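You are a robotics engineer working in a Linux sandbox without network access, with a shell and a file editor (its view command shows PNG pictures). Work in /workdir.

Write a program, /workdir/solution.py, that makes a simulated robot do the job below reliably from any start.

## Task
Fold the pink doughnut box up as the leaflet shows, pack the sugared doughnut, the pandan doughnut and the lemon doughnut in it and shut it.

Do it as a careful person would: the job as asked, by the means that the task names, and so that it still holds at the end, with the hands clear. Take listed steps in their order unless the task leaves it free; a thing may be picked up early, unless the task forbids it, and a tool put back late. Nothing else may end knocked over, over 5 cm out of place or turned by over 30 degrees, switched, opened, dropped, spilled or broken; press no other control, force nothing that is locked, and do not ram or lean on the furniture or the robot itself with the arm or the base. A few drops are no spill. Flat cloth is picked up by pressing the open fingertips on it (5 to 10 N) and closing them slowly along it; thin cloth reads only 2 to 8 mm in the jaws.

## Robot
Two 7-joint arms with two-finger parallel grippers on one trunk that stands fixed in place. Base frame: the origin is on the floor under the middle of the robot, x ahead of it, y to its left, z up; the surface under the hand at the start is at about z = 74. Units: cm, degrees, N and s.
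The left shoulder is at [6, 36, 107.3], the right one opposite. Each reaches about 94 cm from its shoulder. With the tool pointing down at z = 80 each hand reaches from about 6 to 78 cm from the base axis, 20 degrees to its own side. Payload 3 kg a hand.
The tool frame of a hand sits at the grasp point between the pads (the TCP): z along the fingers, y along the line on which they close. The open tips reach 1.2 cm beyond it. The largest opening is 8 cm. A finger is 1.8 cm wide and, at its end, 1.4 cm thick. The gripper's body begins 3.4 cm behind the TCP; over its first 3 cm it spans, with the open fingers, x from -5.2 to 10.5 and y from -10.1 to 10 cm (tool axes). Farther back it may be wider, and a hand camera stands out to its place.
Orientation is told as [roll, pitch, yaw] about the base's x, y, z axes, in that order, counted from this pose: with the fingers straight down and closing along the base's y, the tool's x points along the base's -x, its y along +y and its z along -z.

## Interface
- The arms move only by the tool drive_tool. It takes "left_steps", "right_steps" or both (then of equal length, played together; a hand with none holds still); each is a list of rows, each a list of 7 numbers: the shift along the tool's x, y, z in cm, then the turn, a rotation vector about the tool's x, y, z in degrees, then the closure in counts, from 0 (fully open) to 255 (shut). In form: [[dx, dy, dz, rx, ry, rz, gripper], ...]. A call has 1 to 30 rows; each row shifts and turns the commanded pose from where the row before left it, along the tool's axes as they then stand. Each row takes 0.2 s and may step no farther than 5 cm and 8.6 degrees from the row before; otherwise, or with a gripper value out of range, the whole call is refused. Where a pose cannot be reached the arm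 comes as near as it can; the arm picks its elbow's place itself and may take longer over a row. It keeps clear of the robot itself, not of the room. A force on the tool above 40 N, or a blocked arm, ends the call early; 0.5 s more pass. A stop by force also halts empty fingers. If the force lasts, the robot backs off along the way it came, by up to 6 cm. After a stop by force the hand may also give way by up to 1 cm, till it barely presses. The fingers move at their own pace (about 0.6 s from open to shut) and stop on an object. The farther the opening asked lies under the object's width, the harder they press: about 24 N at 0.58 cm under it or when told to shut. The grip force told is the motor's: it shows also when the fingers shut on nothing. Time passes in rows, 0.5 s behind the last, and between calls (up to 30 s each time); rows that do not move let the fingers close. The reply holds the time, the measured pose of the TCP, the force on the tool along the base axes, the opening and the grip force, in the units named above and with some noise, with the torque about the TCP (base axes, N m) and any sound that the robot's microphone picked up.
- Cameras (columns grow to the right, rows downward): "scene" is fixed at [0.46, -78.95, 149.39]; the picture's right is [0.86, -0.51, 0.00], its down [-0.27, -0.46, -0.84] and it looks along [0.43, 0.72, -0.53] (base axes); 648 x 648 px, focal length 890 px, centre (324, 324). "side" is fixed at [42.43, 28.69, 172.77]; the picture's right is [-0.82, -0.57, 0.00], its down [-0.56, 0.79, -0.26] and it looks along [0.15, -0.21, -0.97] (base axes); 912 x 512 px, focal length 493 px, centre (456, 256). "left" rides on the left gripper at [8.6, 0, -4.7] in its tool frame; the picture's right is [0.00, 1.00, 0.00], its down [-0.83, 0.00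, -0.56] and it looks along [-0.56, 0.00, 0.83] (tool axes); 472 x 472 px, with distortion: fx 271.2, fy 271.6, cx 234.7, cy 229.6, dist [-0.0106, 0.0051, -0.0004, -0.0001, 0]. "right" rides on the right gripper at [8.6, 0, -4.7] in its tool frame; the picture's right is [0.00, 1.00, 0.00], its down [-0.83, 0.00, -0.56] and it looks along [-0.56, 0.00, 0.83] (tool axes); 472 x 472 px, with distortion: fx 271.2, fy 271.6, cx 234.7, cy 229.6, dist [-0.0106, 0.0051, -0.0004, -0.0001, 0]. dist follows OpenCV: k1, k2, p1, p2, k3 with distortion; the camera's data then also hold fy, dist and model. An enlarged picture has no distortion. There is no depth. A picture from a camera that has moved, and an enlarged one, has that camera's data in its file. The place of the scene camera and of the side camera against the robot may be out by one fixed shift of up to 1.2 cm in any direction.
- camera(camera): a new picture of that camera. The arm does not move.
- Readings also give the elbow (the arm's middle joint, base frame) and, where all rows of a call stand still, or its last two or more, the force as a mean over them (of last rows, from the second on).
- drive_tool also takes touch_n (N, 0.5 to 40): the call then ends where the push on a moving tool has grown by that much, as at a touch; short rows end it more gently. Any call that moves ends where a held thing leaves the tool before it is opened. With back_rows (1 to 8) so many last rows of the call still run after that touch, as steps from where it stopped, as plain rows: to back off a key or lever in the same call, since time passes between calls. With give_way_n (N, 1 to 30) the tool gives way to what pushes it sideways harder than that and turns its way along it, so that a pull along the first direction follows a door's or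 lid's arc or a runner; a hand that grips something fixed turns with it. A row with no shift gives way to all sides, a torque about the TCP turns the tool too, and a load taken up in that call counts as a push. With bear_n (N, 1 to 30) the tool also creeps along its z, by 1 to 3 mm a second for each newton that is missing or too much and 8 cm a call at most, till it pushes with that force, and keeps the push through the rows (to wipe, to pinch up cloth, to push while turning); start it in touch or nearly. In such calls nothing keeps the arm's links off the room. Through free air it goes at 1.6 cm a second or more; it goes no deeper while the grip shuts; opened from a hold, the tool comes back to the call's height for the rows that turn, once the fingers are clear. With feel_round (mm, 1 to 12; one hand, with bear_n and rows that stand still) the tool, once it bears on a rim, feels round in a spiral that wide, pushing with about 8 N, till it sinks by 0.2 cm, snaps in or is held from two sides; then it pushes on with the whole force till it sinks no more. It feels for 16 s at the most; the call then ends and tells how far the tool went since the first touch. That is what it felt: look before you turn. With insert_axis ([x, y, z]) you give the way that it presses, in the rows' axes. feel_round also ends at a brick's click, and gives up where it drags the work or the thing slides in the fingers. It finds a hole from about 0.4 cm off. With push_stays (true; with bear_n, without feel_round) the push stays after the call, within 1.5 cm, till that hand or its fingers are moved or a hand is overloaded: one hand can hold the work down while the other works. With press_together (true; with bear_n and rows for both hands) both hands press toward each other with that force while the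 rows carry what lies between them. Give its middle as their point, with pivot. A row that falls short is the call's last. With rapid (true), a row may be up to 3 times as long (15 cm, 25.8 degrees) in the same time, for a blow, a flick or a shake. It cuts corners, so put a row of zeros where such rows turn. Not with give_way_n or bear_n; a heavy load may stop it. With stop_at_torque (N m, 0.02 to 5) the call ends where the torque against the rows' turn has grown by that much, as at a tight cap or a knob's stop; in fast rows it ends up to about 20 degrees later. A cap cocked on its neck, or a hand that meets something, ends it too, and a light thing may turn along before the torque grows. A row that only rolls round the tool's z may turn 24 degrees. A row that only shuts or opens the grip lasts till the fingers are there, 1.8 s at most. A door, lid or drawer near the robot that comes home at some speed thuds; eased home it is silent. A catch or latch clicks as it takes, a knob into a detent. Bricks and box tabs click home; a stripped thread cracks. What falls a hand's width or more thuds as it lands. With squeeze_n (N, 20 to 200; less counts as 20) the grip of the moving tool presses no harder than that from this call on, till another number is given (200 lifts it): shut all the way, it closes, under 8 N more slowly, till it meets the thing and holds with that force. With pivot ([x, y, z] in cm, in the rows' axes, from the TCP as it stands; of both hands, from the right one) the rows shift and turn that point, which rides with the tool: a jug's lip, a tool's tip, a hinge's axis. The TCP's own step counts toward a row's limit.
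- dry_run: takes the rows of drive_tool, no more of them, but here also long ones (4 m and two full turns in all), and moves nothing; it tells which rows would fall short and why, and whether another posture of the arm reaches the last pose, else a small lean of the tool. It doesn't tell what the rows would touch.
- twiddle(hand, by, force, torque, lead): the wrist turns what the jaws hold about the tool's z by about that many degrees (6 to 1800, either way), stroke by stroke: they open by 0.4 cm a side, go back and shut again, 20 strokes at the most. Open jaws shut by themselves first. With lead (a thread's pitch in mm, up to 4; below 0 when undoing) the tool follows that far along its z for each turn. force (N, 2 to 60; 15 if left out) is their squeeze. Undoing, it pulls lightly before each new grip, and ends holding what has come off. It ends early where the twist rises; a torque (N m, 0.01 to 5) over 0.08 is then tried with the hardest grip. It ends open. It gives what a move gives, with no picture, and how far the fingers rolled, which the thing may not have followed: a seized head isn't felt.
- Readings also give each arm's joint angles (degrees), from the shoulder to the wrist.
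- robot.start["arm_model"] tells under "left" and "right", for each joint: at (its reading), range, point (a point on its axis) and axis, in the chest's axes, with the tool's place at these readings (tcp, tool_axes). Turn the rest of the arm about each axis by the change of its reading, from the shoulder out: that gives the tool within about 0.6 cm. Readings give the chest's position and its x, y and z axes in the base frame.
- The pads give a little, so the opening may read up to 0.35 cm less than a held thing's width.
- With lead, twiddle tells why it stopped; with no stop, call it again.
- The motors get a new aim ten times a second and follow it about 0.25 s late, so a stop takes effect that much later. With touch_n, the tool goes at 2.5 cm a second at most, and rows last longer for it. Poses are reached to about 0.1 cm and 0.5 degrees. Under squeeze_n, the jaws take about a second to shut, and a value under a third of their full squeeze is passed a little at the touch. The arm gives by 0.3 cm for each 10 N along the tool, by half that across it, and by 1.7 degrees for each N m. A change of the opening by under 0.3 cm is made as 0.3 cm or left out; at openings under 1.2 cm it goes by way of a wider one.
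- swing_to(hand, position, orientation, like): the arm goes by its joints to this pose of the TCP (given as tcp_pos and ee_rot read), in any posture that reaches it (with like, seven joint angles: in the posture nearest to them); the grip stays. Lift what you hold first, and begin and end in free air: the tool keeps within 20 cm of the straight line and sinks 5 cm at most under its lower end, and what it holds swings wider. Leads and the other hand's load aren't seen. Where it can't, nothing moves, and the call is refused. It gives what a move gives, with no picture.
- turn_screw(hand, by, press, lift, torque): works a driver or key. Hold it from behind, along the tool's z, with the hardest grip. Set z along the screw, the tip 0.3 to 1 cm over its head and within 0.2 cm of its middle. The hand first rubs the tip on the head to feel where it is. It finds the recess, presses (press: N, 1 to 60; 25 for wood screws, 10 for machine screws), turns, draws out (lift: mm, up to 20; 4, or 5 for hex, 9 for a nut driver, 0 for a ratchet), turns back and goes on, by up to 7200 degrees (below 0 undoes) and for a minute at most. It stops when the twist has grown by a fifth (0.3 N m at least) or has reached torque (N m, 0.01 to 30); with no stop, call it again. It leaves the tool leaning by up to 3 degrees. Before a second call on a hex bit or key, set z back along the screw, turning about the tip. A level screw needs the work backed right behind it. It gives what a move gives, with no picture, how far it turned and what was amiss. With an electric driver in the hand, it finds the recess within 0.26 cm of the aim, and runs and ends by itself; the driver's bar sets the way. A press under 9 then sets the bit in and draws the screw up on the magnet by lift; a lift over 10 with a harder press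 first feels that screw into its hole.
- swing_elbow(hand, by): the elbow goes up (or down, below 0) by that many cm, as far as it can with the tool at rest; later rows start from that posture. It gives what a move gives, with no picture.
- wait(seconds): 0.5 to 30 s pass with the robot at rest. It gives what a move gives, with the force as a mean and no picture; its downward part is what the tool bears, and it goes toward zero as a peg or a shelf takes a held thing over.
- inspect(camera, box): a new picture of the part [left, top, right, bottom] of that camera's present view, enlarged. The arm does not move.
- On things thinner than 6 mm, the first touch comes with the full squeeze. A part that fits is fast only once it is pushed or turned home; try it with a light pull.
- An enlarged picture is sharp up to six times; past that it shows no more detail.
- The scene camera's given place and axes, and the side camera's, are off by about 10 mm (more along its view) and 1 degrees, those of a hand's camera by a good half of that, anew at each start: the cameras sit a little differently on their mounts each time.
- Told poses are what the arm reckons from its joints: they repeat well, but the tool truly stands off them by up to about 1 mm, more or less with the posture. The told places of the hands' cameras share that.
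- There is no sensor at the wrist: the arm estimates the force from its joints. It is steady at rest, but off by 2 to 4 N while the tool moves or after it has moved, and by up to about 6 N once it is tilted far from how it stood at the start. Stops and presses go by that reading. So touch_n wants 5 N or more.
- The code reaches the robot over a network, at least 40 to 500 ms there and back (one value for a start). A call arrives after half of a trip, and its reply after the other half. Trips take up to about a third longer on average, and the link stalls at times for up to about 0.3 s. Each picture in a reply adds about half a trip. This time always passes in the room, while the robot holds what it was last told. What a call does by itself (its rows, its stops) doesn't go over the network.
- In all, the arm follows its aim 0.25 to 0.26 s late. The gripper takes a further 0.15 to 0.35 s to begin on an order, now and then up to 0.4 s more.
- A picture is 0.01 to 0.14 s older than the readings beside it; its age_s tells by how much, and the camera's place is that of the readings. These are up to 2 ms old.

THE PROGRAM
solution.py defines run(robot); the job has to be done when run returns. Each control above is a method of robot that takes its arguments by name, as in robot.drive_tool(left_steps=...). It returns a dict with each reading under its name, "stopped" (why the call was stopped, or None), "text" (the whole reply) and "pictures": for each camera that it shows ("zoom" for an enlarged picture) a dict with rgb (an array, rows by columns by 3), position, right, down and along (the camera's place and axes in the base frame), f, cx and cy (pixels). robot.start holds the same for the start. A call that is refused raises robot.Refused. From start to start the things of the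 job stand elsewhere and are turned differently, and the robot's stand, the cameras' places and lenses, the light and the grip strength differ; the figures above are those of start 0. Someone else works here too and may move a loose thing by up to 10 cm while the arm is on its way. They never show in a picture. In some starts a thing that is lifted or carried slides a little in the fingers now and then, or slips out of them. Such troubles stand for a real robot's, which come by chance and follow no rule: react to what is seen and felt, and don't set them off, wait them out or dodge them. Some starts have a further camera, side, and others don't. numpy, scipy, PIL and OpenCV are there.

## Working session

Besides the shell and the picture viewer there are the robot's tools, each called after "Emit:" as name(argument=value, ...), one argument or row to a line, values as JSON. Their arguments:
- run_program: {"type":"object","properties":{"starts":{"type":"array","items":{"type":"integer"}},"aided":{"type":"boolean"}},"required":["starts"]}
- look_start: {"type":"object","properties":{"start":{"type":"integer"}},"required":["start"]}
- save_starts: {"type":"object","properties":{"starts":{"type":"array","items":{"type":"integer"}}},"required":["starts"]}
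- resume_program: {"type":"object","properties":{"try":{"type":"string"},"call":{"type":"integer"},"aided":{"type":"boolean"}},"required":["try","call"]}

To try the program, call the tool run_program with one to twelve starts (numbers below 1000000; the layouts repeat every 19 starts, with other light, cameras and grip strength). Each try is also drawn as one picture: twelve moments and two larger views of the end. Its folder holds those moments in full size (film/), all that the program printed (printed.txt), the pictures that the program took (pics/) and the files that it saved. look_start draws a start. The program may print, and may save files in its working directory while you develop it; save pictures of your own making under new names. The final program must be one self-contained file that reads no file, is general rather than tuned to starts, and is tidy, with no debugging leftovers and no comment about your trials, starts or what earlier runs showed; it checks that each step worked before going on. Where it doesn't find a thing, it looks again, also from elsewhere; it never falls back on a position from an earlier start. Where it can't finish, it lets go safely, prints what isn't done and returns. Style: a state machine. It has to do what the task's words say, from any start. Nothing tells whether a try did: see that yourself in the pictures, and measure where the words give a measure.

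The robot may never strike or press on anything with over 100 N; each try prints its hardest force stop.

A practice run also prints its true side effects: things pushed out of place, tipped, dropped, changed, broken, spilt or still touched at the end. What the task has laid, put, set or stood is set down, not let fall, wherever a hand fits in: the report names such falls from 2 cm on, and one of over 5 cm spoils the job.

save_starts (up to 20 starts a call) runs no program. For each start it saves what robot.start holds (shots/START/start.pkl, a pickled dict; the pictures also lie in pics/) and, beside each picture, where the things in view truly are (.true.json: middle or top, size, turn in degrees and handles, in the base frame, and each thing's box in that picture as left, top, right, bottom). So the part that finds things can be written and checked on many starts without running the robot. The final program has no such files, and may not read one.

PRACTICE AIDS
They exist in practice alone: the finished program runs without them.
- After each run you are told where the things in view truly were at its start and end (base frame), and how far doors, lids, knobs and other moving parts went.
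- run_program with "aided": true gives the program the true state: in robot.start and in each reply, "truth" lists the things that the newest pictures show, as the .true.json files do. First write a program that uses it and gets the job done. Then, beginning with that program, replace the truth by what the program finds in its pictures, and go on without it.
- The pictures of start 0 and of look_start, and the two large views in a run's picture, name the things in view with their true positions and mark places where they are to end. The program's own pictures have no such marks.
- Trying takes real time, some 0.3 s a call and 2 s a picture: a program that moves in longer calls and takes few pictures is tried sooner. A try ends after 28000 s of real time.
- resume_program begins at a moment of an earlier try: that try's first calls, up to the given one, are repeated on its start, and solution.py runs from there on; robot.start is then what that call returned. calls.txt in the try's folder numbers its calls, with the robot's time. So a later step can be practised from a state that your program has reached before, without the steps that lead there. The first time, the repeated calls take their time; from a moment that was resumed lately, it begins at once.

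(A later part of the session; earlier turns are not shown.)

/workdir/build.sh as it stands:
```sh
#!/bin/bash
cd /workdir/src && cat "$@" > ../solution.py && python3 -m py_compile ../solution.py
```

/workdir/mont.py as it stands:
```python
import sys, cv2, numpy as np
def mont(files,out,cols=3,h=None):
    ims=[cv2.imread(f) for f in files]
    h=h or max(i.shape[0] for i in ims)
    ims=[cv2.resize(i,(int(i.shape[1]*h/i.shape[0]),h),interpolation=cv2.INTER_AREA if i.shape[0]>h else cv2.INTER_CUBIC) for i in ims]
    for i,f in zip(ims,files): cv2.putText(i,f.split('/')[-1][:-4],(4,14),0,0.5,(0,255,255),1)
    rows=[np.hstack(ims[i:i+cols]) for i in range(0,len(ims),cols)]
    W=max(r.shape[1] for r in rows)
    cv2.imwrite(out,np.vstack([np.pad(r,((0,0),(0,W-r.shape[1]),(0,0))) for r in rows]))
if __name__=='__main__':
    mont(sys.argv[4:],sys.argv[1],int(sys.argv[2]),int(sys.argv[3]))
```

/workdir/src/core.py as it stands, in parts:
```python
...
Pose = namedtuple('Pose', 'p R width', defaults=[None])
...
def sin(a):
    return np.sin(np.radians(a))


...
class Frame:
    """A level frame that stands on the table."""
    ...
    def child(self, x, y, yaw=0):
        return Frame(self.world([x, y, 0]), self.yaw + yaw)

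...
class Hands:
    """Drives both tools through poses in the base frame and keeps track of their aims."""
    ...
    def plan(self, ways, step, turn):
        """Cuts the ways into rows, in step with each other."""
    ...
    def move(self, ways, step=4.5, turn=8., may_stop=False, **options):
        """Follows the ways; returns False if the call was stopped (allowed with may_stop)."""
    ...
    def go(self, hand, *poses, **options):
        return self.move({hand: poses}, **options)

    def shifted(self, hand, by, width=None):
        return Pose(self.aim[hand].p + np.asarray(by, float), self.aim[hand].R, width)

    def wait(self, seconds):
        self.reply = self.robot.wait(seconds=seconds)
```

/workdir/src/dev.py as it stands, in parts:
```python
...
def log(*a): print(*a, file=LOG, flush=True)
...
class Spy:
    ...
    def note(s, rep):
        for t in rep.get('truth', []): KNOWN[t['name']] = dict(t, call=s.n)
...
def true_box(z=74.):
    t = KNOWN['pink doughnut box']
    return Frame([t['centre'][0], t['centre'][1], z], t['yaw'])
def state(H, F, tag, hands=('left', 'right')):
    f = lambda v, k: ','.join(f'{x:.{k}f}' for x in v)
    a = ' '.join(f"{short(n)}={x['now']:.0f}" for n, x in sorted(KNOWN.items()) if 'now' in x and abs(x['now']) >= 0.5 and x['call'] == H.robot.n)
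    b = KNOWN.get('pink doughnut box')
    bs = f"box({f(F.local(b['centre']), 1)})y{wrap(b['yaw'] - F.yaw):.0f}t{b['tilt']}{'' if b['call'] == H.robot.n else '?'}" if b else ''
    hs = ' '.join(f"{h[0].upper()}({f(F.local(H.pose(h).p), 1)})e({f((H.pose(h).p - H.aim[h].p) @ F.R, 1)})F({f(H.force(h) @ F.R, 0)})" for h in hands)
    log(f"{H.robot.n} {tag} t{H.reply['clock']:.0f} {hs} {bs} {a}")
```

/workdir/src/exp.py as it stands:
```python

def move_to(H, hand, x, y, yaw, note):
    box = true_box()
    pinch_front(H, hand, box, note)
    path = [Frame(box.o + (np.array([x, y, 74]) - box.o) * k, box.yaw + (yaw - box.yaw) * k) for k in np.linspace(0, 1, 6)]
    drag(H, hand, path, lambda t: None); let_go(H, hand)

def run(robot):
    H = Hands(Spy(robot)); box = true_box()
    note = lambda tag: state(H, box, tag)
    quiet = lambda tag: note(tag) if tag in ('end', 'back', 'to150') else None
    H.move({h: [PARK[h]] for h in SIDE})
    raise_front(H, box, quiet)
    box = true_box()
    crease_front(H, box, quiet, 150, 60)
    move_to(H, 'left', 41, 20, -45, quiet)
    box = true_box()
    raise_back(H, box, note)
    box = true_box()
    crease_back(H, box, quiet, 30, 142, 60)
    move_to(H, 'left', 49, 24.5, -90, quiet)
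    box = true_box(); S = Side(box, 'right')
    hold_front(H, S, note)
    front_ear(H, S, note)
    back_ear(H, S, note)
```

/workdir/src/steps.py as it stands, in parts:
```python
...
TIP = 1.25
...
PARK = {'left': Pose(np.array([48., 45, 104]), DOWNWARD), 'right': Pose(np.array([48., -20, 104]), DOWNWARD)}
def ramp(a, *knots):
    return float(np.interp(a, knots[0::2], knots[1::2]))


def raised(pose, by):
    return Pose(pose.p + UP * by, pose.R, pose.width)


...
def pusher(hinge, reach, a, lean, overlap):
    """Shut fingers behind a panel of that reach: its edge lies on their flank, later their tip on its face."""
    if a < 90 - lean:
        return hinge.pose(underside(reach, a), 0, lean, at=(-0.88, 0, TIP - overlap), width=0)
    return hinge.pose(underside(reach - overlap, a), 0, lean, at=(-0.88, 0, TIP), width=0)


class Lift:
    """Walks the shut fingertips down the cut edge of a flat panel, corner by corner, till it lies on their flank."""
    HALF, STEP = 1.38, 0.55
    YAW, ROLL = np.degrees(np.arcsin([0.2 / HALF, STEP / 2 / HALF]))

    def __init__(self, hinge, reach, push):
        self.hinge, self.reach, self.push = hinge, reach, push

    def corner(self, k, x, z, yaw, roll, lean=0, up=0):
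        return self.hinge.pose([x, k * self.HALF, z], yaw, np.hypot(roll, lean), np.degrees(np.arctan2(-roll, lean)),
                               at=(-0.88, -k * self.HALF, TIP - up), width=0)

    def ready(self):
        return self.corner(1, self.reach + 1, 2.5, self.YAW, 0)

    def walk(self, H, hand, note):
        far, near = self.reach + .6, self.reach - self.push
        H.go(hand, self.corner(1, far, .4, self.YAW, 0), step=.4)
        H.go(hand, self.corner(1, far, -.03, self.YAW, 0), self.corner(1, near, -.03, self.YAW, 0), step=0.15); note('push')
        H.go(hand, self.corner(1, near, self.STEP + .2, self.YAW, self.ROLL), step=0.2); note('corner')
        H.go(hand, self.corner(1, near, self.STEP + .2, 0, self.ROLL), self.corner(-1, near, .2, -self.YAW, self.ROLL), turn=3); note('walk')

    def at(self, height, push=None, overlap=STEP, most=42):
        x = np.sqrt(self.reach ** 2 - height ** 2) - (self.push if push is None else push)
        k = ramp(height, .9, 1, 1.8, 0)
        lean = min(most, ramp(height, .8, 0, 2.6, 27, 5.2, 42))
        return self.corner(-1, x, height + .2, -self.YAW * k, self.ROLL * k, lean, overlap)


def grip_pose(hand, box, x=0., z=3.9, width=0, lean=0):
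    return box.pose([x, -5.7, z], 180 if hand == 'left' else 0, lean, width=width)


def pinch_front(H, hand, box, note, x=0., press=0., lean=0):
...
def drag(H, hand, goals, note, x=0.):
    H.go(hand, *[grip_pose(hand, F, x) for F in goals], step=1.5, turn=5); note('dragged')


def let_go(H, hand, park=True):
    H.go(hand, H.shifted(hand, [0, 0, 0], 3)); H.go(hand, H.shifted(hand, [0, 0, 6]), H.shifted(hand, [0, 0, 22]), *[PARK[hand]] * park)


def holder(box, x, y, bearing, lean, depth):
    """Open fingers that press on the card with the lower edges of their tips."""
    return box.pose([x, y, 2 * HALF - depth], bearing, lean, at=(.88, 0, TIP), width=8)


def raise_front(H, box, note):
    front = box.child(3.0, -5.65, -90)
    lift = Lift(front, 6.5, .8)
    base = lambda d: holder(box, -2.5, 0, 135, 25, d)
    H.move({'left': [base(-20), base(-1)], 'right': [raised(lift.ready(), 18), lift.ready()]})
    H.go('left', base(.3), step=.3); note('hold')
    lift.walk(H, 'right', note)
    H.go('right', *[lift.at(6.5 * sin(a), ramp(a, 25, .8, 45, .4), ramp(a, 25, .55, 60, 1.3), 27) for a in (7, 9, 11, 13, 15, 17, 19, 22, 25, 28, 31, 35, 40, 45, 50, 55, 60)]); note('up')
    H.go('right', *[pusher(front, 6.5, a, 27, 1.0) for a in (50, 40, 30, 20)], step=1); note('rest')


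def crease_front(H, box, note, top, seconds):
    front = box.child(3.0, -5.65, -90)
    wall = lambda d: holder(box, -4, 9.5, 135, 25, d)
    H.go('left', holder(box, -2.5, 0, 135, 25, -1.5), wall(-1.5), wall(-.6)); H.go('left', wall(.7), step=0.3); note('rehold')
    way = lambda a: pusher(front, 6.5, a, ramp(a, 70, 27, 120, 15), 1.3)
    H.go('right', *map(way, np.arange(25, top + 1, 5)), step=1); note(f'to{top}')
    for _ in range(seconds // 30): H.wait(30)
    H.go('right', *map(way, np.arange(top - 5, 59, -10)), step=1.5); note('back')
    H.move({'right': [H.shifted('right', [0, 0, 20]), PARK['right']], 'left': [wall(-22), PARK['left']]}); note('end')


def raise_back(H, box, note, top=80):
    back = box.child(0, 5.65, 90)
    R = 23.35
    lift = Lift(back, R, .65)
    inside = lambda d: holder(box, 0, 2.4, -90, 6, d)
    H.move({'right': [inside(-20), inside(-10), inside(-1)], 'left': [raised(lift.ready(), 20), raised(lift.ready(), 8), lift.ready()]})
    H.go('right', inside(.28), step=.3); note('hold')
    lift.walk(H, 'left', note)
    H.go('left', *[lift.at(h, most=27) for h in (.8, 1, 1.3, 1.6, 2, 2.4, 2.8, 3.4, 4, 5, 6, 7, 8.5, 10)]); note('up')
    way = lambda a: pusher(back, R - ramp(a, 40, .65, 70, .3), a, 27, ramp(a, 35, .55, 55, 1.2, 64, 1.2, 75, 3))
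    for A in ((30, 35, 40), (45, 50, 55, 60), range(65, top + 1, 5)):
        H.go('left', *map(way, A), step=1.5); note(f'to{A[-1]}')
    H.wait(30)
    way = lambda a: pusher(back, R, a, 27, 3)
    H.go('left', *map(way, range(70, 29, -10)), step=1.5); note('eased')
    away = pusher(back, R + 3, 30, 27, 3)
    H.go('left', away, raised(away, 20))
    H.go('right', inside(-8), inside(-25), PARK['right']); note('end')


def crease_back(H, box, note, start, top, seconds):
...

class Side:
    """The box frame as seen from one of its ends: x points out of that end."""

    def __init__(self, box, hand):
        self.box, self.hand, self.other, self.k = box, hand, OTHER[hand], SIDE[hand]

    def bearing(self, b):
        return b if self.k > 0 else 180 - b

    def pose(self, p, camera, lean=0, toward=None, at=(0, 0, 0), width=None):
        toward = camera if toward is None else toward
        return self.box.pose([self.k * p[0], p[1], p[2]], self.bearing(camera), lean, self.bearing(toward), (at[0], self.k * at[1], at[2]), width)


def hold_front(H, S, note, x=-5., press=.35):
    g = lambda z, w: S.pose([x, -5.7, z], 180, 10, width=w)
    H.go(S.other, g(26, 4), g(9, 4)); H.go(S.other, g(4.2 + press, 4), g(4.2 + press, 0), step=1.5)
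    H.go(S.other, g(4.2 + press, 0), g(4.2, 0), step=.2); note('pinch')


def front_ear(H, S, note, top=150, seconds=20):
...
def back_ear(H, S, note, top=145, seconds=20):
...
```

```bash
cd /workdir; ./lg 200
```

```text
12 to150 t36 L(-3.7,9.3,1.7)e(0.1,0.0,0.7)F(-1,-7,19) R(3.0,-2.4,3.7)e(0.0,-0.0,-0.1)F(-0,0,-0) box(0.0,0.0,0.2)y0t0 front=2
15 back t100 L(-3.7,9.4,1.7)e(0.1,0.1,0.7)F(-1,-5,18) R(3.0,-9.3,5.5)e(-0.0,-0.0,-0.0)F(-0,-1,-1) box(0.0,0.0,0.2)y0t0 front=2
16 end t105 L(-18.7,5.0,30.0)e(-0.0,0.0,-0.0)F(-1,-1,0) R(46.2,1.5,29.9)e(-0.0,-0.0,-0.1)F(-0,-2,0) box(0.0,0.0,0.2)y0t0 front=2
23 hold t131 L(0.1,31.0,4.0)e(0.2,-0.1,0.2)F(-1,-1,-1) R(-0.0,3.0,1.7)e(-0.0,-0.2,0.4)F(0,-1,6) box(0.0,0.0,0.1)y0t0 front=2
25 push t136 L(-0.0,29.6,1.6)e(0.1,0.2,0.4)F(-3,4,0) R(-0.1,2.9,1.7)e(-0.1,-0.3,0.4)F(0,-4,7) box(-0.0,-0.4,0.1)y0t0 front=2 lid=0
26 corner t138 L(0.2,29.4,2.0)e(0.1,0.0,0.2)F(-2,-1,0) R(-0.1,2.9,1.7)e(-0.1,-0.2,0.4)F(-0,-2,6) box(-0.0,-0.6,0.1)y0t0 back=1 front=2 lid=1
27 walk t140 L(0.6,29.4,2.0)e(0.2,-0.0,0.3)F(-2,2,1) R(-0.1,2.9,1.7)e(-0.1,-0.2,0.4)F(0,-3,7) box(-0.0,-0.6,0.1)y0t0 back=1 front=2 lid=1
28 up t143 L(0.2,27.1,10.6)e(0.2,-0.1,0.2)F(-2,0,0) R(-0.1,2.9,1.7)e(-0.1,-0.2,0.4)F(-0,-2,6) box(-0.0,-0.8,0.1)y0t0 back=16 front=2 lid=13 tuck=4
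29 to40 t145 L(0.1,24.1,15.0)e(0.1,-0.0,0.3)F(-2,0,1) R(-0.1,2.9,1.7)e(-0.1,-0.2,0.4)F(-1,-2,6) box(-0.0,-0.8,0.1)y0t0 back=27 front=2 lid=15 tuck=5
30 to60 t148 L(0.1,18.0,19.8)e(0.1,-0.0,0.2)F(-2,-1,-1) R(-0.1,2.9,1.7)e(-0.1,-0.2,0.4)F(-0,-1,6) box(-0.0,-0.8,0.1)y0t0 back=44 front=2 lid=18 tuck=6
31 to80 t150 L(0.2,10.6,20.7)e(0.2,-0.0,0.2)F(-2,-1,1) R(-0.1,2.9,1.7)e(-0.1,-0.2,0.4)F(-1,-2,6) box(-0.0,-0.8,0.1)y0t0 back=65 front=2 lid=19 tuck=4
33 eased t185 L(0.2,25.8,9.9)e(0.2,-0.1,0.2)F(-1,-2,0) R(-0.1,2.9,1.7)e(-0.1,-0.2,0.4)F(-1,-1,6) box(-0.0,-0.8,0.1)y0t0 back=32 front=2 lid=7 tuck=1
   ! 35 right hand out of reach, approached as far as the arm can: row 4 (row 4: the arm would meet the other arm; short by 3.7 cm and 0.0 degrees)
```

```bash
cd /workdir; python3 - <<'E'
s=open('src/steps.py').read()
a=s.index('class Lift:'); b=s.index('def grip_pose')
s=s[:a]+'''class Lift:
    """Walks the shut fingertips down the cut edge of a flat panel, corner by corner, till it lies on their flank."""
    HALF, STEP = 1.38, 0.55
    YAW, ROLL = np.degrees(np.arcsin([0.2 / HALF, STEP / 2 / HALF]))

    def __init__(self, hinge, reach, push, more):
        self.hinge, self.reach, self.push, self.more = hinge, reach, push, more

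    def corner(self, k, x, z, yaw, roll, lean=0, up=0):
        return self.hinge.pose([x, k * self.HALF, z], yaw, np.hypot(roll, lean), np.degrees(np.arctan2(-roll, lean)),
                               at=(-0.88, -k * self.HALF, TIP - up), width=0)

    def ready(self):
        return self.corner(1, self.reach + 1, 2.5, self.YAW, 0)

    def walk(self, H, hand, note):
        far, near = self.reach + .6, self.reach - self.push
        H.go(hand, self.corner(1, far, .4, self.YAW, 0), step=.4)
        H.go(hand, self.corner(1, far, -.03, self.YAW, 0), self.corner(1, near, -.03, self.YAW, 0), step=0.15); note('push')
        top = self.STEP + .2
        H.go(hand, self.corner(1, near - self.more / 3, top, self.YAW, self.ROLL), self.corner(1, near - self.more / 2, top, 0, self.ROLL),
             self.corner(-1, near - self.more, .2, -self.YAW, self.ROLL), step=.2, turn=3); note('walk')

    def at(self, height, ease=0., overlap=STEP):
        x = np.sqrt(self.reach ** 2 - height ** 2) - self.push - self.more + ease
        k = ramp(height, .7, 1, 1.4, 0)
        return self.corner(-1, x, height + .2, -self.YAW * k, self.ROLL * k, ramp(height, .6, 0, 1.8, 27), overlap)


'''+s[b:]
s=s.replace("lift = Lift(front, 6.5, .8)\n    base = lambda d: holder(box, -2.5, 0, 135, 25, d)","lift = Lift(front, 6.5, .7, .3)\n    base = lambda d: holder(box, -2.5, 3.8, 135, 25, d)")
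s=s.replace("H.go('left', base(.3), step=.3); note('hold')","H.go('left', base(.55), step=.3); note('hold')")
s=s.replace("lift.at(6.5 * sin(a), ramp(a, 25, .8, 45, .4), ramp(a, 25, .55, 60, 1.3), 27) for a in (7, 9,","lift.at(6.5 * sin(a), ramp(a, 25, 0, 45, .5), ramp(a, 25, .55, 60, 1.3)) for a in (6, 7.5, 9,")
s=s.replace("H.go('left', holder(box, -2.5, 0, 135, 25, -1.5), wall(-1.5), wall(-.6))","H.go('left', H.shifted('left', [0, 0, 2]), wall(-1.5), wall(-.6))")
s=s.replace("lift = Lift(back, R, .65)","lift = Lift(back, R, .55, .25)")
s=s.replace("lift.at(h, most=27) for h in (.8, 1, 1.3, 1.6, 2, 2.4, 2.8, 3.4, 4, 5, 6, 7, 8.5, 10)","lift.at(h) for h in (.8, 1, 1.2, 1.4, 1.6, 1.8, 2.2, 2.8, 3.4, 4, 5, 6, 7, 8.5, 10)")
s=s.replace("R - ramp(a, 40, .65, 70, .3)","R - ramp(a, 30, .8, 70, .3)")
s=s.replace("""    H.go('left', away, raised(away, 20))
    H.go('right', inside(-8), inside(-25), PARK['right']); note('end')""","""    H.go('left', away, raised(away, 20), PARK['left'])
    H.go('right', inside(-8), inside(-25), PARK['right']); note('end')""")
open('src/steps.py','w').write(s)
s=open('src/exp.py').read()
s=s.replace("raise_front(H, box, quiet)","raise_front(H, box, note)").replace("raise_back(H, box, note)","raise_back(H, box, quiet)")
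open('src/exp.py','w').write(s)
E
./build.sh core.py dev.py steps.py exp.py
```

```text
(no output)
```

Emit:
run_program(
  starts=[5],
  aided=true,
)

```text
start 5: the program crashed; ended at 137 s after 26 calls; force stops 1, the hardest at 40 N; side effects: donut box front is still touched; picture: runs/034_start5/film.png
truly, at the start (base frame, cm): pink doughnut box middle [43.1, 25.9, 74.1], turned -90.0 degrees; sugared doughnut middle [41.5, -21.7, 76.3], turned -46.0 degrees; pink doughnut box inside top [43.5, 25.9, 74.3], turned -90.0 degrees; pandan doughnut middle [47.8, -15.5, 76.3], turned -46.0 degrees; lemon doughnut middle [54.1, -9.4, 76.3], turned -46.0 degrees; pink doughnut box front wall middle [34.2, 25.8, 74.1], turned to 0.0 degrees (shut 90.0, open 0.0); pink doughnut box back wall middle [52.0, 25.9, 74.1], turned to -0.0 degrees (shut 90.0, open 0.0); pink doughnut box left outer wall middle [43.0, 40.0, 74.1], turned to -0.0 degrees (shut 90.0, open 0.0); serving board middle [47.8, -15.5, 74.6], turned -46.0 degrees; pink doughnut box left front ear middle [34.3, 38.8, 74.1], turned to -0.0 degrees (shut 90.0, open 0.0); pink doughnut box left back ear middle [51.8, 38.9, 74.1], turned to 0.0 degrees (shut 90.0, open 0.0); pink doughnut box left wall top middle [43.0, 43.5, 74.1], turned to 0.0 degrees (shut 90.0, open 0.0); pink doughnut box right outer wall middle [43.2, 11.8, 74.1], turned to -0.0 degrees (shut 90.0, open 0.0); pink doughnut box left inner wall middle [43.0, 47.1, 74.1], turned to 0.0 degrees (shut 90.0, open 0.0); pink doughnut box right front ear middle [34.4, 12.8, 74.1], turned to -0.0 degrees (shut 90.0, open 0.0); pink doughnut box lid middle [60.7, 25.9, 74.1], turned to -0.0 degrees (shut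 90.0, open 0.0)
truly, at the end (base frame, cm): pink doughnut box middle [40.6, 19.6, 74.1], turned -45.0 degrees; sugared doughnut middle [41.5, -21.7, 76.3], turned -46.0 degrees; pink doughnut box inside top [40.9, 19.9, 74.3], turned -45.0 degrees; pandan doughnut middle [47.8, -15.5, 76.3], turned -46.0 degrees; lemon doughnut middle [54.1, -9.4, 76.3], turned -46.0 degrees; pink doughnut box tuck flap middle [58.9, 38.1, 74.2], turned to 0.0 degrees (shut 90.0, open 0.0); pink doughnut box back wall middle [46.9, 26.0, 74.2], turned to -0.0 degrees (shut 90.0, open 0.0); pink doughnut box front wall middle [36.8, 15.8, 77.4], turned to 94.7 degrees (shut 90.0, open 0.0); pink doughnut box lid middle [53.0, 32.2, 74.2], turned to 0.1 degrees (shut 90.0, open 0.0); pink doughnut box left back ear middle [37.5, 35.0, 74.2], turned to 0.1 degrees (shut 90.0, open 0.0); pink doughnut box right back ear middle [56.0, 16.7, 74.2], turned to 0.2 degrees (shut 90.0, open 0.0); pink doughnut box left outer wall middle [30.6, 29.6, 74.2], turned to 0.0 degrees (shut 90.0, open 0.0); pink doughnut box right outer wall middle [50.6, 9.7, 74.2], turned to 0.0 degrees (shut 90.0, open 0.0); pink doughnut box left front ear middle [27.5, 24.9, 77.3], turned to -0.9 degrees (shut 90.0, open 0.0); pink doughnut box right front ear middle [46.0, 6.6, 77.3], turned to -0.9 degrees (shut 90.0, open 0.0); pink doughnut box right lid wing middle [61.6, 23.7, 74.2], turned to 0.2 degrees (shut 90.0, open 0.0)
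truly, parts that move: pink doughnut box front wall turns from 90 (shut) to 0 (open) degrees: 0 at the start, 0 to 139.5 on the way, 94.7 at the end; pink doughnut box back wall turns from 90 (shut) to 0 (open) degrees: -0 at the start, -0.1 to 1 on the way, -0 at the end; pink doughnut box left outer wall turns from 90 (shut) to 0 (open) degrees: -0 at the start, -0 to 0.2 on the way, 0 at the end; pink doughnut box left front ear turns from 90 (shut) to 0 (open) degrees: -0 at the start, -6.8 to -0 on the way, -0.9 at the end; pink doughnut box left back ear turns from 90 (shut) to 0 (open) degrees: 0 at the start, 0 to 0.1 on the way, 0.1 at the end; pink doughnut box left wall top turns from 90 (shut) to 0 (open) degrees: 0 at the start, 0 to 0 on the way, 0 at the end; pink doughnut box right outer wall turns from 90 (shut) to 0 (open) degrees: -0 at the start, -0 to 0.2 on the way, 0 at the end; pink doughnut box left inner wall turns from 90 (shut) to 0 (open) degrees: 0 at the start, 0 to 0 on the way, 0 at the end
Traceback (most recent call last):
  File "solution.py", line 375, in run
    raise_back(H, box, quiet)
    ~~~~~~~~~~^^^^^^^^^^^^^^^
  File "solution.py", line 284, in raise_back
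    H.go('left', *[lift.at(h) for h in (.8, 1, 1.2, 1.4, 1.6, 1.8, 2.2, 2.8, 3.4, 4, 5, 6, 7, 8.5, 10)]); note('up')
    ~~~~^^^^^^^^^^^^^^^^^^^^^^^^^^^^^^^^^^^^^^^^^^^^^^^^^^^^^^^^^^^^^^^^^^^^^^^^^^^^^^^^^^^^^^^^^^^^^^^^
  File "solution.py", line 127, in go
    return self.move({hand: poses}, **options)
           ~~~~~~~~~^^^^^^^^^^^^^^^^^^^^^^^^^^
  File "solution.py", line 116, in move
    raise Trouble(self.reply['stopped'] or 'a pose is out of reach')
<run_path>.Trouble: stopped in row 6 (right hand): the force on the tool passed its limit at 40 N (the readings are from after the stop); the commanded pose is now the measured one
```

```bash
cd /workdir; ./lg 200
```

```text
3 hold t9 L(-2.3,3.7,1.8)e(-0.0,0.1,0.6)F(-1,-6,14) R(3.2,-14.3,3.7)e(0.0,-0.1,-0.0)F(2,-0,-2) box(0.0,0.0,0.1)y0t0 
5 push t15 L(-2.3,3.8,1.8)e(-0.0,0.2,0.6)F(-2,-1,12) R(3.1,-12.9,1.3)e(-0.0,-0.4,0.1)F(2,-9,4) box(0.0,0.1,0.1)y0t0 
6 walk t18 L(-2.4,4.0,1.8)e(-0.1,0.4,0.5)F(-2,4,11) R(2.8,-12.6,1.5)e(0.2,-0.4,-0.1)F(6,-10,2) box(0.0,0.4,0.1)y1t0 front=5
7 up t22 L(-2.4,4.0,1.8)e(-0.1,0.4,0.5)F(-3,5,11) R(3.0,-9.4,5.3)e(-0.0,-0.3,-0.0)F(-1,-5,-1) box(0.0,0.8,0.1)y2t0 front=56
8 rest t25 L(-2.3,4.0,1.8)e(-0.0,0.4,0.6)F(-2,4,11) R(3.0,-12.7,2.0)e(-0.0,-0.0,-0.1)F(-0,-1,-0) box(0.0,0.7,0.1)y2t0 front=26
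11 to150 t35 L(-3.9,9.8,1.8)e(-0.1,0.5,0.7)F(-2,6,14) R(3.0,-2.9,3.9)e(0.0,-0.5,0.1)F(4,-10,3) box(0.3,0.9,0.2)y4t0 front=139 LfrontE=-4 RfrontE=-4
14 back t99 L(-3.9,9.7,1.8)e(-0.1,0.4,0.7)F(-2,4,15) R(3.0,-9.4,5.5)e(0.0,-0.1,0.0)F(0,2,-2) box(0.3,0.9,0.2)y4t0 front=83 LfrontE=-1 RfrontE=-1
15 end t105 L(-19.0,4.9,30.0)e(-0.0,0.0,-0.0)F(-1,-1,0) R(46.1,2.4,29.9)e(0.1,-0.2,-0.1)F(1,0,-2) box(0.4,0.8,0.2)y4t0 front=83 LfrontE=-1
   ! 26 stopped in row 6 (right hand): the force on the tool passed its limit at 40 N (the readings are from after the stop); the commanded pose is now the measured one
```

```bash
cd /workdir; python3 - <<'E'
s=open('src/steps.py').read()
a=s.index('def raise_back'); b=s.index('class Side')
s=s[:a]+'''def fold_back(H, box, note, start, top, seconds):
    R = 23.35
    hinge = lambda a: box.child(ramp(a, 66, 4.5, 100, -1), 5.65, 90)
    hold = lambda d: holder(box, 20, 0, 0, 25, d)
    lean = lambda a: ramp(a, 120, 27, 140, 18)
    way = lambda a: pusher(hinge(a), R, a, lean(a), R - ramp(a, 95, 20, 110, 17, 120, 12, 128, 8, 134, 5.5))
    if start < 20:
        lift = Lift(hinge(0), R, .5, .25)
        H.move({'right': [hold(-25), hold(-8), hold(-1)], 'left': [raised(lift.ready(), 20), raised(lift.ready(), 8), lift.ready()]})
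        H.go('right', hold(.7), step=.3); note('hold')
        lift.walk(H, 'left', note)
        H.go('left', *[lift.at(h) for h in (.8, 1, 1.2, 1.4, 1.6, 1.8, 2.2, 2.8, 3.4, 4, 5, 6, 7, 8.5, 10)]); note('up')
        first = lambda a: pusher(hinge(a), R - ramp(a, 30, .6, 70, .2), a, 27, ramp(a, 35, .55, 55, 1.2, 64, 1.2, 75, 3))
        H.go('left', *map(first, range(30, 76, 5)), step=1.5); note('to75')
        start = 80
    else:
        first = pusher(hinge(start), 26, start, 27, 3)
        H.move({'right': [hold(-25), hold(-1), hold(-1)], 'left': [Pose(np.array([*first.p[:2], 104]), first.R, 0), first, way(start)]})
        H.go('right', hold(.7), step=.3); note('hold')
    H.go('left', *map(way, [*range(start, 96, 5), *range(100, 121, 4), *range(122, top + 1, 2)]), step=1.5); note('top')
    for _ in range(seconds // 30): H.wait(30)
    H.go('left', *map(way, [*range(top - 4, 99, -4), 90, 80, 70]), step=2.5); note('rest')
    H.go('left', raised(way(70), 8), raised(way(70), 12), raised(PARK['left'], 4))
    H.go('right', hold(-12), hold(-28), PARK['right']); note('end')


'''+s[b:]
open('src/steps.py','w').write(s)
s=open('src/exp.py').read()
s=s.replace("raise_front(H, box, note)","raise_front(H, box, quiet)").replace("""    raise_back(H, box, quiet)
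    box = true_box()
    crease_back(H, box, quiet, 30, 142, 60)""","""    fold_back(H, box, note, 0, 142, 60)""").replace("('end', 'back', 'to150')","('back',)")
open('src/exp.py','w').write(s)
E
./build.sh core.py dev.py steps.py exp.py
```

```text
(no output)
```

Emit:
run_program(
  starts=[5],
  aided=true,
)

```text
start 5: the program crashed; ended at 254 s after 42 calls; force stops 0; side effects: donut box front is still touched; picture: runs/035_start5/film.png
truly, at the start (base frame, cm): pink doughnut box middle [43.1, 25.9, 74.1], turned -90.0 degrees; sugared doughnut middle [41.5, -21.7, 76.3], turned -46.0 degrees; pink doughnut box inside top [43.5, 25.9, 74.3], turned -90.0 degrees; pandan doughnut middle [47.8, -15.5, 76.3], turned -46.0 degrees; lemon doughnut middle [54.1, -9.4, 76.3], turned -46.0 degrees; pink doughnut box front wall middle [34.2, 25.8, 74.1], turned to 0.0 degrees (shut 90.0, open 0.0); pink doughnut box back wall middle [52.0, 25.9, 74.1], turned to -0.0 degrees (shut 90.0, open 0.0); pink doughnut box left outer wall middle [43.0, 40.0, 74.1], turned to -0.0 degrees (shut 90.0, open 0.0); serving board middle [47.8, -15.5, 74.6], turned -46.0 degrees; pink doughnut box left front ear middle [34.3, 38.8, 74.1], turned to -0.0 degrees (shut 90.0, open 0.0); pink doughnut box left back ear middle [51.8, 38.9, 74.1], turned to 0.0 degrees (shut 90.0, open 0.0); pink doughnut box left wall top middle [43.0, 43.5, 74.1], turned to 0.0 degrees (shut 90.0, open 0.0); pink doughnut box right outer wall middle [43.2, 11.8, 74.1], turned to -0.0 degrees (shut 90.0, open 0.0); pink doughnut box left inner wall middle [43.0, 47.1, 74.1], turned to 0.0 degrees (shut 90.0, open 0.0); pink doughnut box right front ear middle [34.4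, 12.8, 74.1], turned to -0.0 degrees (shut 90.0, open 0.0); pink doughnut box lid middle [60.7, 25.9, 74.1], turned to -0.0 degrees (shut 90.0, open 0.0)
truly, at the end (base frame, cm): pink doughnut box middle [48.9, 24.6, 74.1], turned -90.0 degrees; sugared doughnut middle [41.5, -21.7, 76.3], turned -46.0 degrees; pink doughnut box inside top [49.3, 24.6, 74.3], turned -90.0 degrees; pandan doughnut middle [47.8, -15.5, 76.3], turned -46.0 degrees; lemon doughnut middle [54.1, -9.4, 76.3], turned -46.0 degrees; pink doughnut box front wall middle [43.2, 24.5, 77.4], turned to 90.2 degrees (shut 90.0, open 0.0); pink doughnut box left front ear middle [43.1, 37.5, 77.3], turned to -0.7 degrees (shut 90.0, open 0.0); pink doughnut box left outer wall middle [48.8, 38.7, 74.2], turned to 0.1 degrees (shut 90.0, open 0.0); pink doughnut box back wall middle [55.5, 24.6, 77.3], turned to 72.3 degrees (shut 90.0, open 0.0); pink doughnut box left wall top middle [48.8, 42.3, 74.2], turned to -0.1 degrees (shut 90.0, open 0.0); pink doughnut box left back ear middle [55.4, 37.6, 77.1], turned to -1.1 degrees (shut 90.0, open 0.0); pink doughnut box lid middle [58.1, 24.6, 85.6], turned to 0.3 degrees (shut 90.0, open 0.0); pink doughnut box left inner wall middle [48.8, 45.8, 74.2], turned to -0.1 degrees (shut 90.0, open 0.0); pink doughnut box left lid wing middle [58.1, 36.7, 85.6], turned to 0.1 degrees (shut 90.0, open 0.0); pink doughnut box right front ear middle [43.3, 11.5, 77.3], turned to -0.7 degrees (shut 90.0, open 0.0); pink doughnut box right outer wall middle [49.0, 10.5, 74.2], turned to 0.1 degrees (shut 90.0, open 0.0)
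truly, parts that move: pink doughnut box front wall turns from 90 (shut) to 0 (open) degrees: 0 at the start, 0 to 141.9 on the way, 90.2 at the end; pink doughnut box back wall turns from 90 (shut) to 0 (open) degrees: -0 at the start, -0 to 137.8 on the way, 72.3 at the end; pink doughnut box left outer wall turns from 90 (shut) to 0 (open) degrees: -0 at the start, -0 to 0.2 on the way, 0.1 at the end; pink doughnut box left front ear turns from 90 (shut) to 0 (open) degrees: -0 at the start, -11.7 to -0 on the way, -0.7 at the end; pink doughnut box left back ear turns from 90 (shut) to 0 (open) degrees: 0 at the start, -4.7 to 0.1 on the way, -1.1 at the end; pink doughnut box left wall top turns from 90 (shut) to 0 (open) degrees: 0 at the start, -0.1 to 0 on the way, -0.1 at the end; pink doughnut box right outer wall turns from 90 (shut) to 0 (open) degrees: -0 at the start, -0.2 to 0.1 on the way, 0.1 at the end; pink doughnut box left inner wall turns from 90 (shut) to 0 (open) degrees: 0 at the start, -0.1 to 0 on the way, -0.1 at the end
Traceback (most recent call last):
  File "solution.py", line 370, in run
    front_ear(H, S, note)
    ~~~~~~~~~^^^^^^^^^^^^
  File "solution.py", line 327, in front_ear
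    H.go(S.hand, raised(way(-35), 20), raised(way(-35), 5)); H.go(S.hand, way(-35), step=2)
    ~~~~^^^^^^^^^^^^^^^^^^^^^^^^^^^^^^^^^^^^^^^^^^^^^^^^^^^
  File "solution.py", line 127, in go
    return self.move({hand: poses}, **options)
           ~~~~~~~~~^^^^^^^^^^^^^^^^^^^^^^^^^^
  File "solution.py", line 116, in move
    raise Trouble(self.reply['stopped'] or 'a pose is out of reach')
<run_path>.Trouble: a pose is out of reach
```

```bash
cd /workdir; ./lg 200
```

```text
14 back t99 L(-3.9,9.8,1.7)e(-0.1,0.4,0.7)F(-2,3,15) R(3.0,-9.4,5.5)e(-0.0,-0.1,-0.0)F(0,2,-1) box(0.1,0.5,0.2)y1t0 front=85 LfrontE=-1 RfrontE=-1
22 hold t127 L(4.3,31.1,3.8)e(-0.1,-0.0,0.1)F(-1,-1,1) R(19.7,0.0,1.8)e(-0.0,0.0,0.8)F(-1,-9,20) box(-0.0,0.1,0.2)y1t0 front=85 RfrontE=-1
24 push t132 L(4.2,29.9,1.3)e(-0.2,0.3,0.1)F(-6,10,-0) R(19.7,0.0,1.8)e(-0.0,0.0,0.8)F(-0,-9,20) box(0.0,0.0,0.2)y1t0 front=85 RfrontE=-1 Rinner=0 Rtop=-0
25 walk t135 L(4.6,29.8,1.8)e(-0.4,0.4,0.1)F(-8,11,1) R(19.8,0.0,1.8)e(0.0,0.0,0.7)F(0,-10,21) box(0.1,-0.1,0.2)y1t0 back=1 front=85 lid=2 RfrontE=-1 Rinner=1 Rtop=-1
26 up t139 L(4.5,27.1,10.6)e(-0.0,-0.0,0.1)F(-1,3,-1) R(19.8,0.0,1.8)e(0.1,0.0,0.8)F(1,-10,20) box(0.1,-0.3,0.2)y2t0 back=16 front=85 lid=14 RfrontE=-1 Rinner=1 Rtop=-1 tuck=5
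27 to75 t144 L(3.0,12.3,20.4)e(-0.0,-0.1,0.1)F(-2,2,-0) R(19.8,0.0,1.8)e(0.1,0.0,0.8)F(1,-8,20) box(0.1,-0.3,0.2)y2t0 back=68 front=85 lid=9 RfrontE=-1 Rinner=1 Rtop=-0 tuck=3
28 top t151 L(-0.9,2.7,4.9)e(0.1,0.1,0.3)F(-4,2,8) R(19.8,0.1,1.8)e(0.1,0.1,0.7)F(1,-8,20) box(0.1,-0.3,0.1)y2t0 back=137 front=85 LbackE=-2 lid=1 RbackE=-2 RfrontE=-1 Rinner=1 Rtop=-1
31 rest t217 L(3.9,13.9,19.7)e(0.0,-0.1,0.1)F(-1,-0,0) R(19.8,0.1,1.8)e(0.1,0.1,0.7)F(0,-5,19) box(0.1,-0.3,0.2)y2t0 back=80 front=84 lid=1 RbackE=-1 RfrontE=-1 Rinner=1 tuck=1
33 end t228 L(-12.8,22.5,34.0)e(0.0,-0.1,0.0)F(-2,-2,1) R(33.1,-23.5,29.9)e(-0.0,-0.1,-0.1)F(0,2,1) box(0.1,-0.4,0.1)y2t0 back=80 LbackE=-1 lid=1 RfrontE=-1 tuck=1
41 pinch t251 L(-4.9,-5.7,4.6)e(0.1,0.0,0.4)F(-2,-5,10) R(44.5,-1.0,29.9)e(0.1,-0.1,-0.1)F(-1,-1,-2) box(-0.1,0.0,0.1)y0t0 back=72 front=90 LbackE=-1 LfrontE=-1 RfrontE=-1
   ! 42 right hand out of reach, approached as far as the arm can: row 8 (row 8: the arm would meet the other arm; short by 3.6 cm and 0.0 degrees)
```

```bash
cd /workdir; ls runs/035_start5/film; tail -4 runs/035_start5/calls.txt | cut -c1-300; python3 mont.py /tmp/m.png 2 420 $(ls runs/035_start5/film/* | tail -4 | head -2)
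```

```text
00_0s.png
01_15s.png
02_22s.png
03_35s.png
04_96s.png
05_105s.png
06_119s.png
07_127s.png
08_144s.png
09_213s.png
10_228s.png
11_254s.png
39 247.0 s drive_tool
40 249.5 s drive_tool
41 251.0 s drive_tool
42 253.5 s drive_tool
```

View /tmp/m.png

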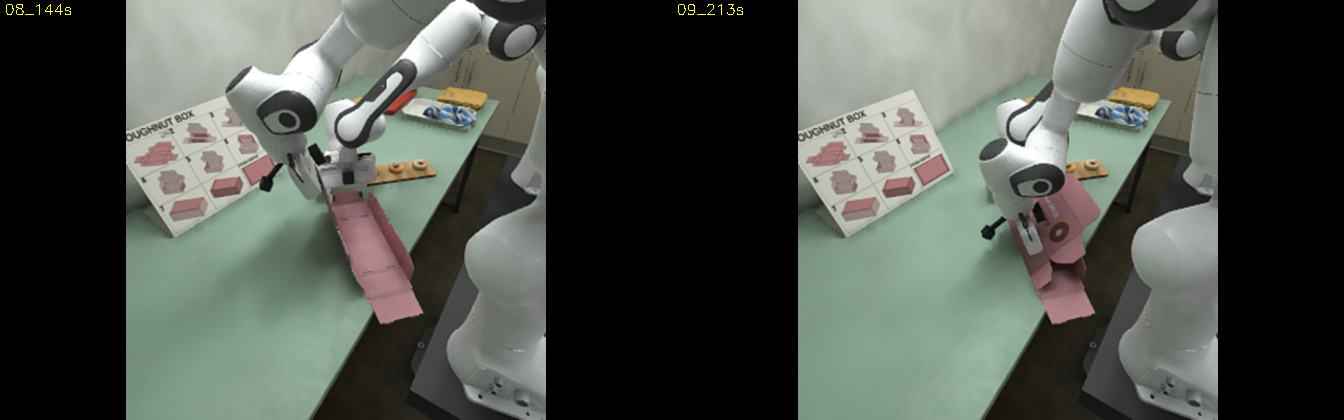

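```bash
cd /workdir; python3 mont.py /tmp/m.png 2 420 runs/035_start5/film/10_228s.png runs/035_start5/film/11_254s.png; cat > src/exp.py <<'E'

def run(robot):
    H = Hands(Spy(robot)); box = true_box()
    log({k: v for k, v in robot.start.items() if 'elbow' in k or 'joint' in k})
    S = Side(box, 'right')
    for X in (24, 20, 16, 13, 10):
        out = []
        for z in (24, 16, 9, 3.7):
            rows = H.plan({'right': [S.pose([X, -6, z], -90)]}, 400, 180)
            t = robot.dry_run(right_steps=rows['right'])['text']
            out.append(f"{z}:" + (t[t.index('short by') + 9:][:4] if 'short by' in t else 'ok'))
        log(X, out)
    log(t[:600])
E
./build.sh core.py dev.py steps.py exp.py
```

```text
(no output)
```

View /tmp/m.png

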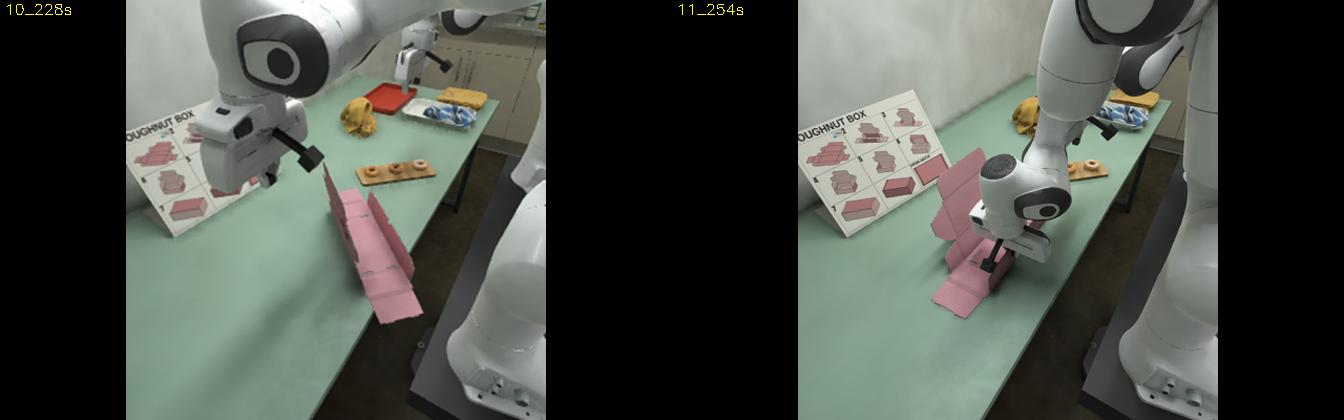

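Emit:
resume_program(
  try="runs/035_start5",
  call=41,
  aided=true,
)

```text
start 5: the program ran to its end; ended at 259 s after 20 calls; force stops 0; side effects: donut box front is still touched; picture: runs/036_start5/film.png
truly, at the start (base frame, cm): pink doughnut box middle [43.1, 25.9, 74.1], turned -90.0 degrees; sugared doughnut middle [41.5, -21.7, 76.3], turned -46.0 degrees; pink doughnut box inside top [43.5, 25.9, 74.3], turned -90.0 degrees; pandan doughnut middle [47.8, -15.5, 76.3], turned -46.0 degrees; lemon doughnut middle [54.1, -9.4, 76.3], turned -46.0 degrees; pink doughnut box front wall middle [34.2, 25.8, 74.1], turned to 0.0 degrees (shut 90.0, open 0.0); pink doughnut box back wall middle [52.0, 25.9, 74.1], turned to -0.0 degrees (shut 90.0, open 0.0); pink doughnut box left outer wall middle [43.0, 40.0, 74.1], turned to -0.0 degrees (shut 90.0, open 0.0); serving board middle [47.8, -15.5, 74.6], turned -46.0 degrees; pink doughnut box left front ear middle [34.3, 38.8, 74.1], turned to -0.0 degrees (shut 90.0, open 0.0); pink doughnut box left back ear middle [51.8, 38.9, 74.1], turned to 0.0 degrees (shut 90.0, open 0.0); pink doughnut box left wall top middle [43.0, 43.5, 74.1], turned to 0.0 degrees (shut 90.0, open 0.0); pink doughnut box right outer wall middle [43.2, 11.8, 74.1], turned to -0.0 degrees (shut 90.0, open 0.0); pink doughnut box left inner wall middle [43.0, 47.1, 74.1], turned to 0.0 degrees (shut 90.0, open 0.0); pink doughnut box right front ear middle [34.4, 12.8, 74.1], turned to -0.0 degrees (shut 90.0, open 0.0); pink doughnut box lid middle [60.7, 25.9, 74.1], turned to -0.0 degrees (shut 90.0, open 0.0)
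truly, at the end (base frame, cm): pink doughnut box middle [48.9, 24.6, 74.1], turned -90.0 degrees; sugared doughnut middle [41.5, -21.7, 76.3], turned -46.0 degrees; pink doughnut box inside top [49.3, 24.6, 74.3], turned -90.0 degrees; pandan doughnut middle [47.8, -15.5, 76.3], turned -46.0 degrees; lemon doughnut middle [54.1, -9.4, 76.3], turned -46.0 degrees; pink doughnut box front wall middle [43.2, 24.5, 77.4], turned to 90.2 degrees (shut 90.0, open 0.0); pink doughnut box left front ear middle [43.1, 37.5, 77.3], turned to -0.7 degrees (shut 90.0, open 0.0); pink doughnut box left outer wall middle [48.8, 38.7, 74.2], turned to 0.1 degrees (shut 90.0, open 0.0); pink doughnut box back wall middle [55.5, 24.6, 77.3], turned to 72.3 degrees (shut 90.0, open 0.0); pink doughnut box left wall top middle [48.8, 42.3, 74.2], turned to -0.1 degrees (shut 90.0, open 0.0); pink doughnut box left back ear middle [55.4, 37.6, 77.1], turned to -1.1 degrees (shut 90.0, open 0.0); pink doughnut box lid middle [58.1, 24.6, 85.6], turned to 0.3 degrees (shut 90.0, open 0.0); pink doughnut box left inner wall middle [48.8, 45.8, 74.2], turned to -0.1 degrees (shut 90.0, open 0.0); pink doughnut box left lid wing middle [58.1, 36.7, 85.6], turned to 0.1 degrees (shut 90.0, open 0.0); pink doughnut box right front ear middle [43.3, 11.5, 77.3], turned to -0.7 degrees (shut 90.0, open 0.0); pink doughnut box right outer wall middle [49.0, 10.5, 74.2], turned to 0.1 degrees (shut 90.0, open 0.0)
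truly, parts that move: pink doughnut box front wall turns from 90 (shut) to 0 (open) degrees: 0 at the start, 0 to 141.9 on the way, 90.2 at the end; pink doughnut box back wall turns from 90 (shut) to 0 (open) degrees: -0 at the start, -0 to 137.8 on the way, 72.3 at the end; pink doughnut box left outer wall turns from 90 (shut) to 0 (open) degrees: -0 at the start, -0 to 0.2 on the way, 0.1 at the end; pink doughnut box left front ear turns from 90 (shut) to 0 (open) degrees: -0 at the start, -11.7 to -0 on the way, -0.7 at the end; pink doughnut box left back ear turns from 90 (shut) to 0 (open) degrees: 0 at the start, -4.7 to 0.1 on the way, -1.1 at the end; pink doughnut box left wall top turns from 90 (shut) to 0 (open) degrees: 0 at the start, -0.1 to 0 on the way, -0.1 at the end; pink doughnut box right outer wall turns from 90 (shut) to 0 (open) degrees: -0 at the start, -0.2 to 0.1 on the way, 0.1 at the end; pink doughnut box left inner wall turns from 90 (shut) to 0 (open) degrees: 0 at the start, -0.1 to 0 on the way, -0.1 at the end
```

```bash
cd /workdir; ./lg 700
```

```text
{'left_joint angles': [2.0, 14.0, 11.3, 156.1, 42.7, 10.7, -119.3], 'left_elbow': [21.41, 33.89, 136.01], 'right_joint angles': [42.1, -15.9, -20.7, 140.0, -6.5, 55.2, 25.9], 'right_elbow': [7.0, -39.01, 139.8], "left joints allow a turn about the tool's z of": [170.0, -250.0]}
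24 ['24:ok', '16:ok', '9:ok', '3.7:ok']
20 ['24:ok', '16:ok', '9:ok', '3.7:ok']
16 ['24:1.2 ', '16:1.3 ', '9:ok', '3.7:ok']
13 ['24:3.8 ', '16:4.4 ', '9:ok', '3.7:ok']
10 ['24:6.4 ', '16:7.4 ', '9:5.4 ', '3.7:2.1 ']
right hand would fall short: row 1 (row 1: the arm would meet the other arm; short by 2.1 cm and 0.0 degrees; no clear posture reaches the last pose from here; it does with the tool turned by [0.0, 15.0, 0.0] degrees about the base axes)
```

```bash
cd /workdir; python3 - <<'E'
s=open('src/steps.py').read()
s=s.replace("def hold_front(H, S, note, x=-5., press=.35):\n    g = lambda z, w: S.pose([x, -5.7, z], 180, 10, width=w)","def hold_front(H, S, note, x=-5.5, press=.35):\n    g = lambda z, w: S.pose([x, -5.7, z + .5], 180, 20, width=w)")
s=s.replace("H.go(S.hand, raised(way(-35), 20), raised(way(-35), 5)); H.go(S.hand, way(-35), step=2)","H.go(S.hand, S.pose([26, -8, 22], -90, width=8), raised(way(-35), 5)); H.go(S.hand, way(-35), step=2)")
open('src/steps.py','w').write(s)
open('src/exp.py','w').write('''
def run(robot):
    H = Hands(Spy(robot)); box = true_box()
    note = lambda tag: state(H, box, tag)
    note('start')
    pinch_front(H, 'left', box, note)
    path = [Frame(box.o + (np.array([51, 24.5, 74]) - box.o) * k, box.yaw + (-90 - box.yaw) * k) for k in np.linspace(0, 1, 6)]
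    drag(H, 'left', path, note); let_go(H, 'left'); note('parked')
    box = true_box(); S = Side(box, 'right')
    hold_front(H, S, note)
    front_ear(H, S, note)
    back_ear(H, S, note)
''')
E
./build.sh core.py dev.py steps.py exp.py
```

```text
(no output)
```

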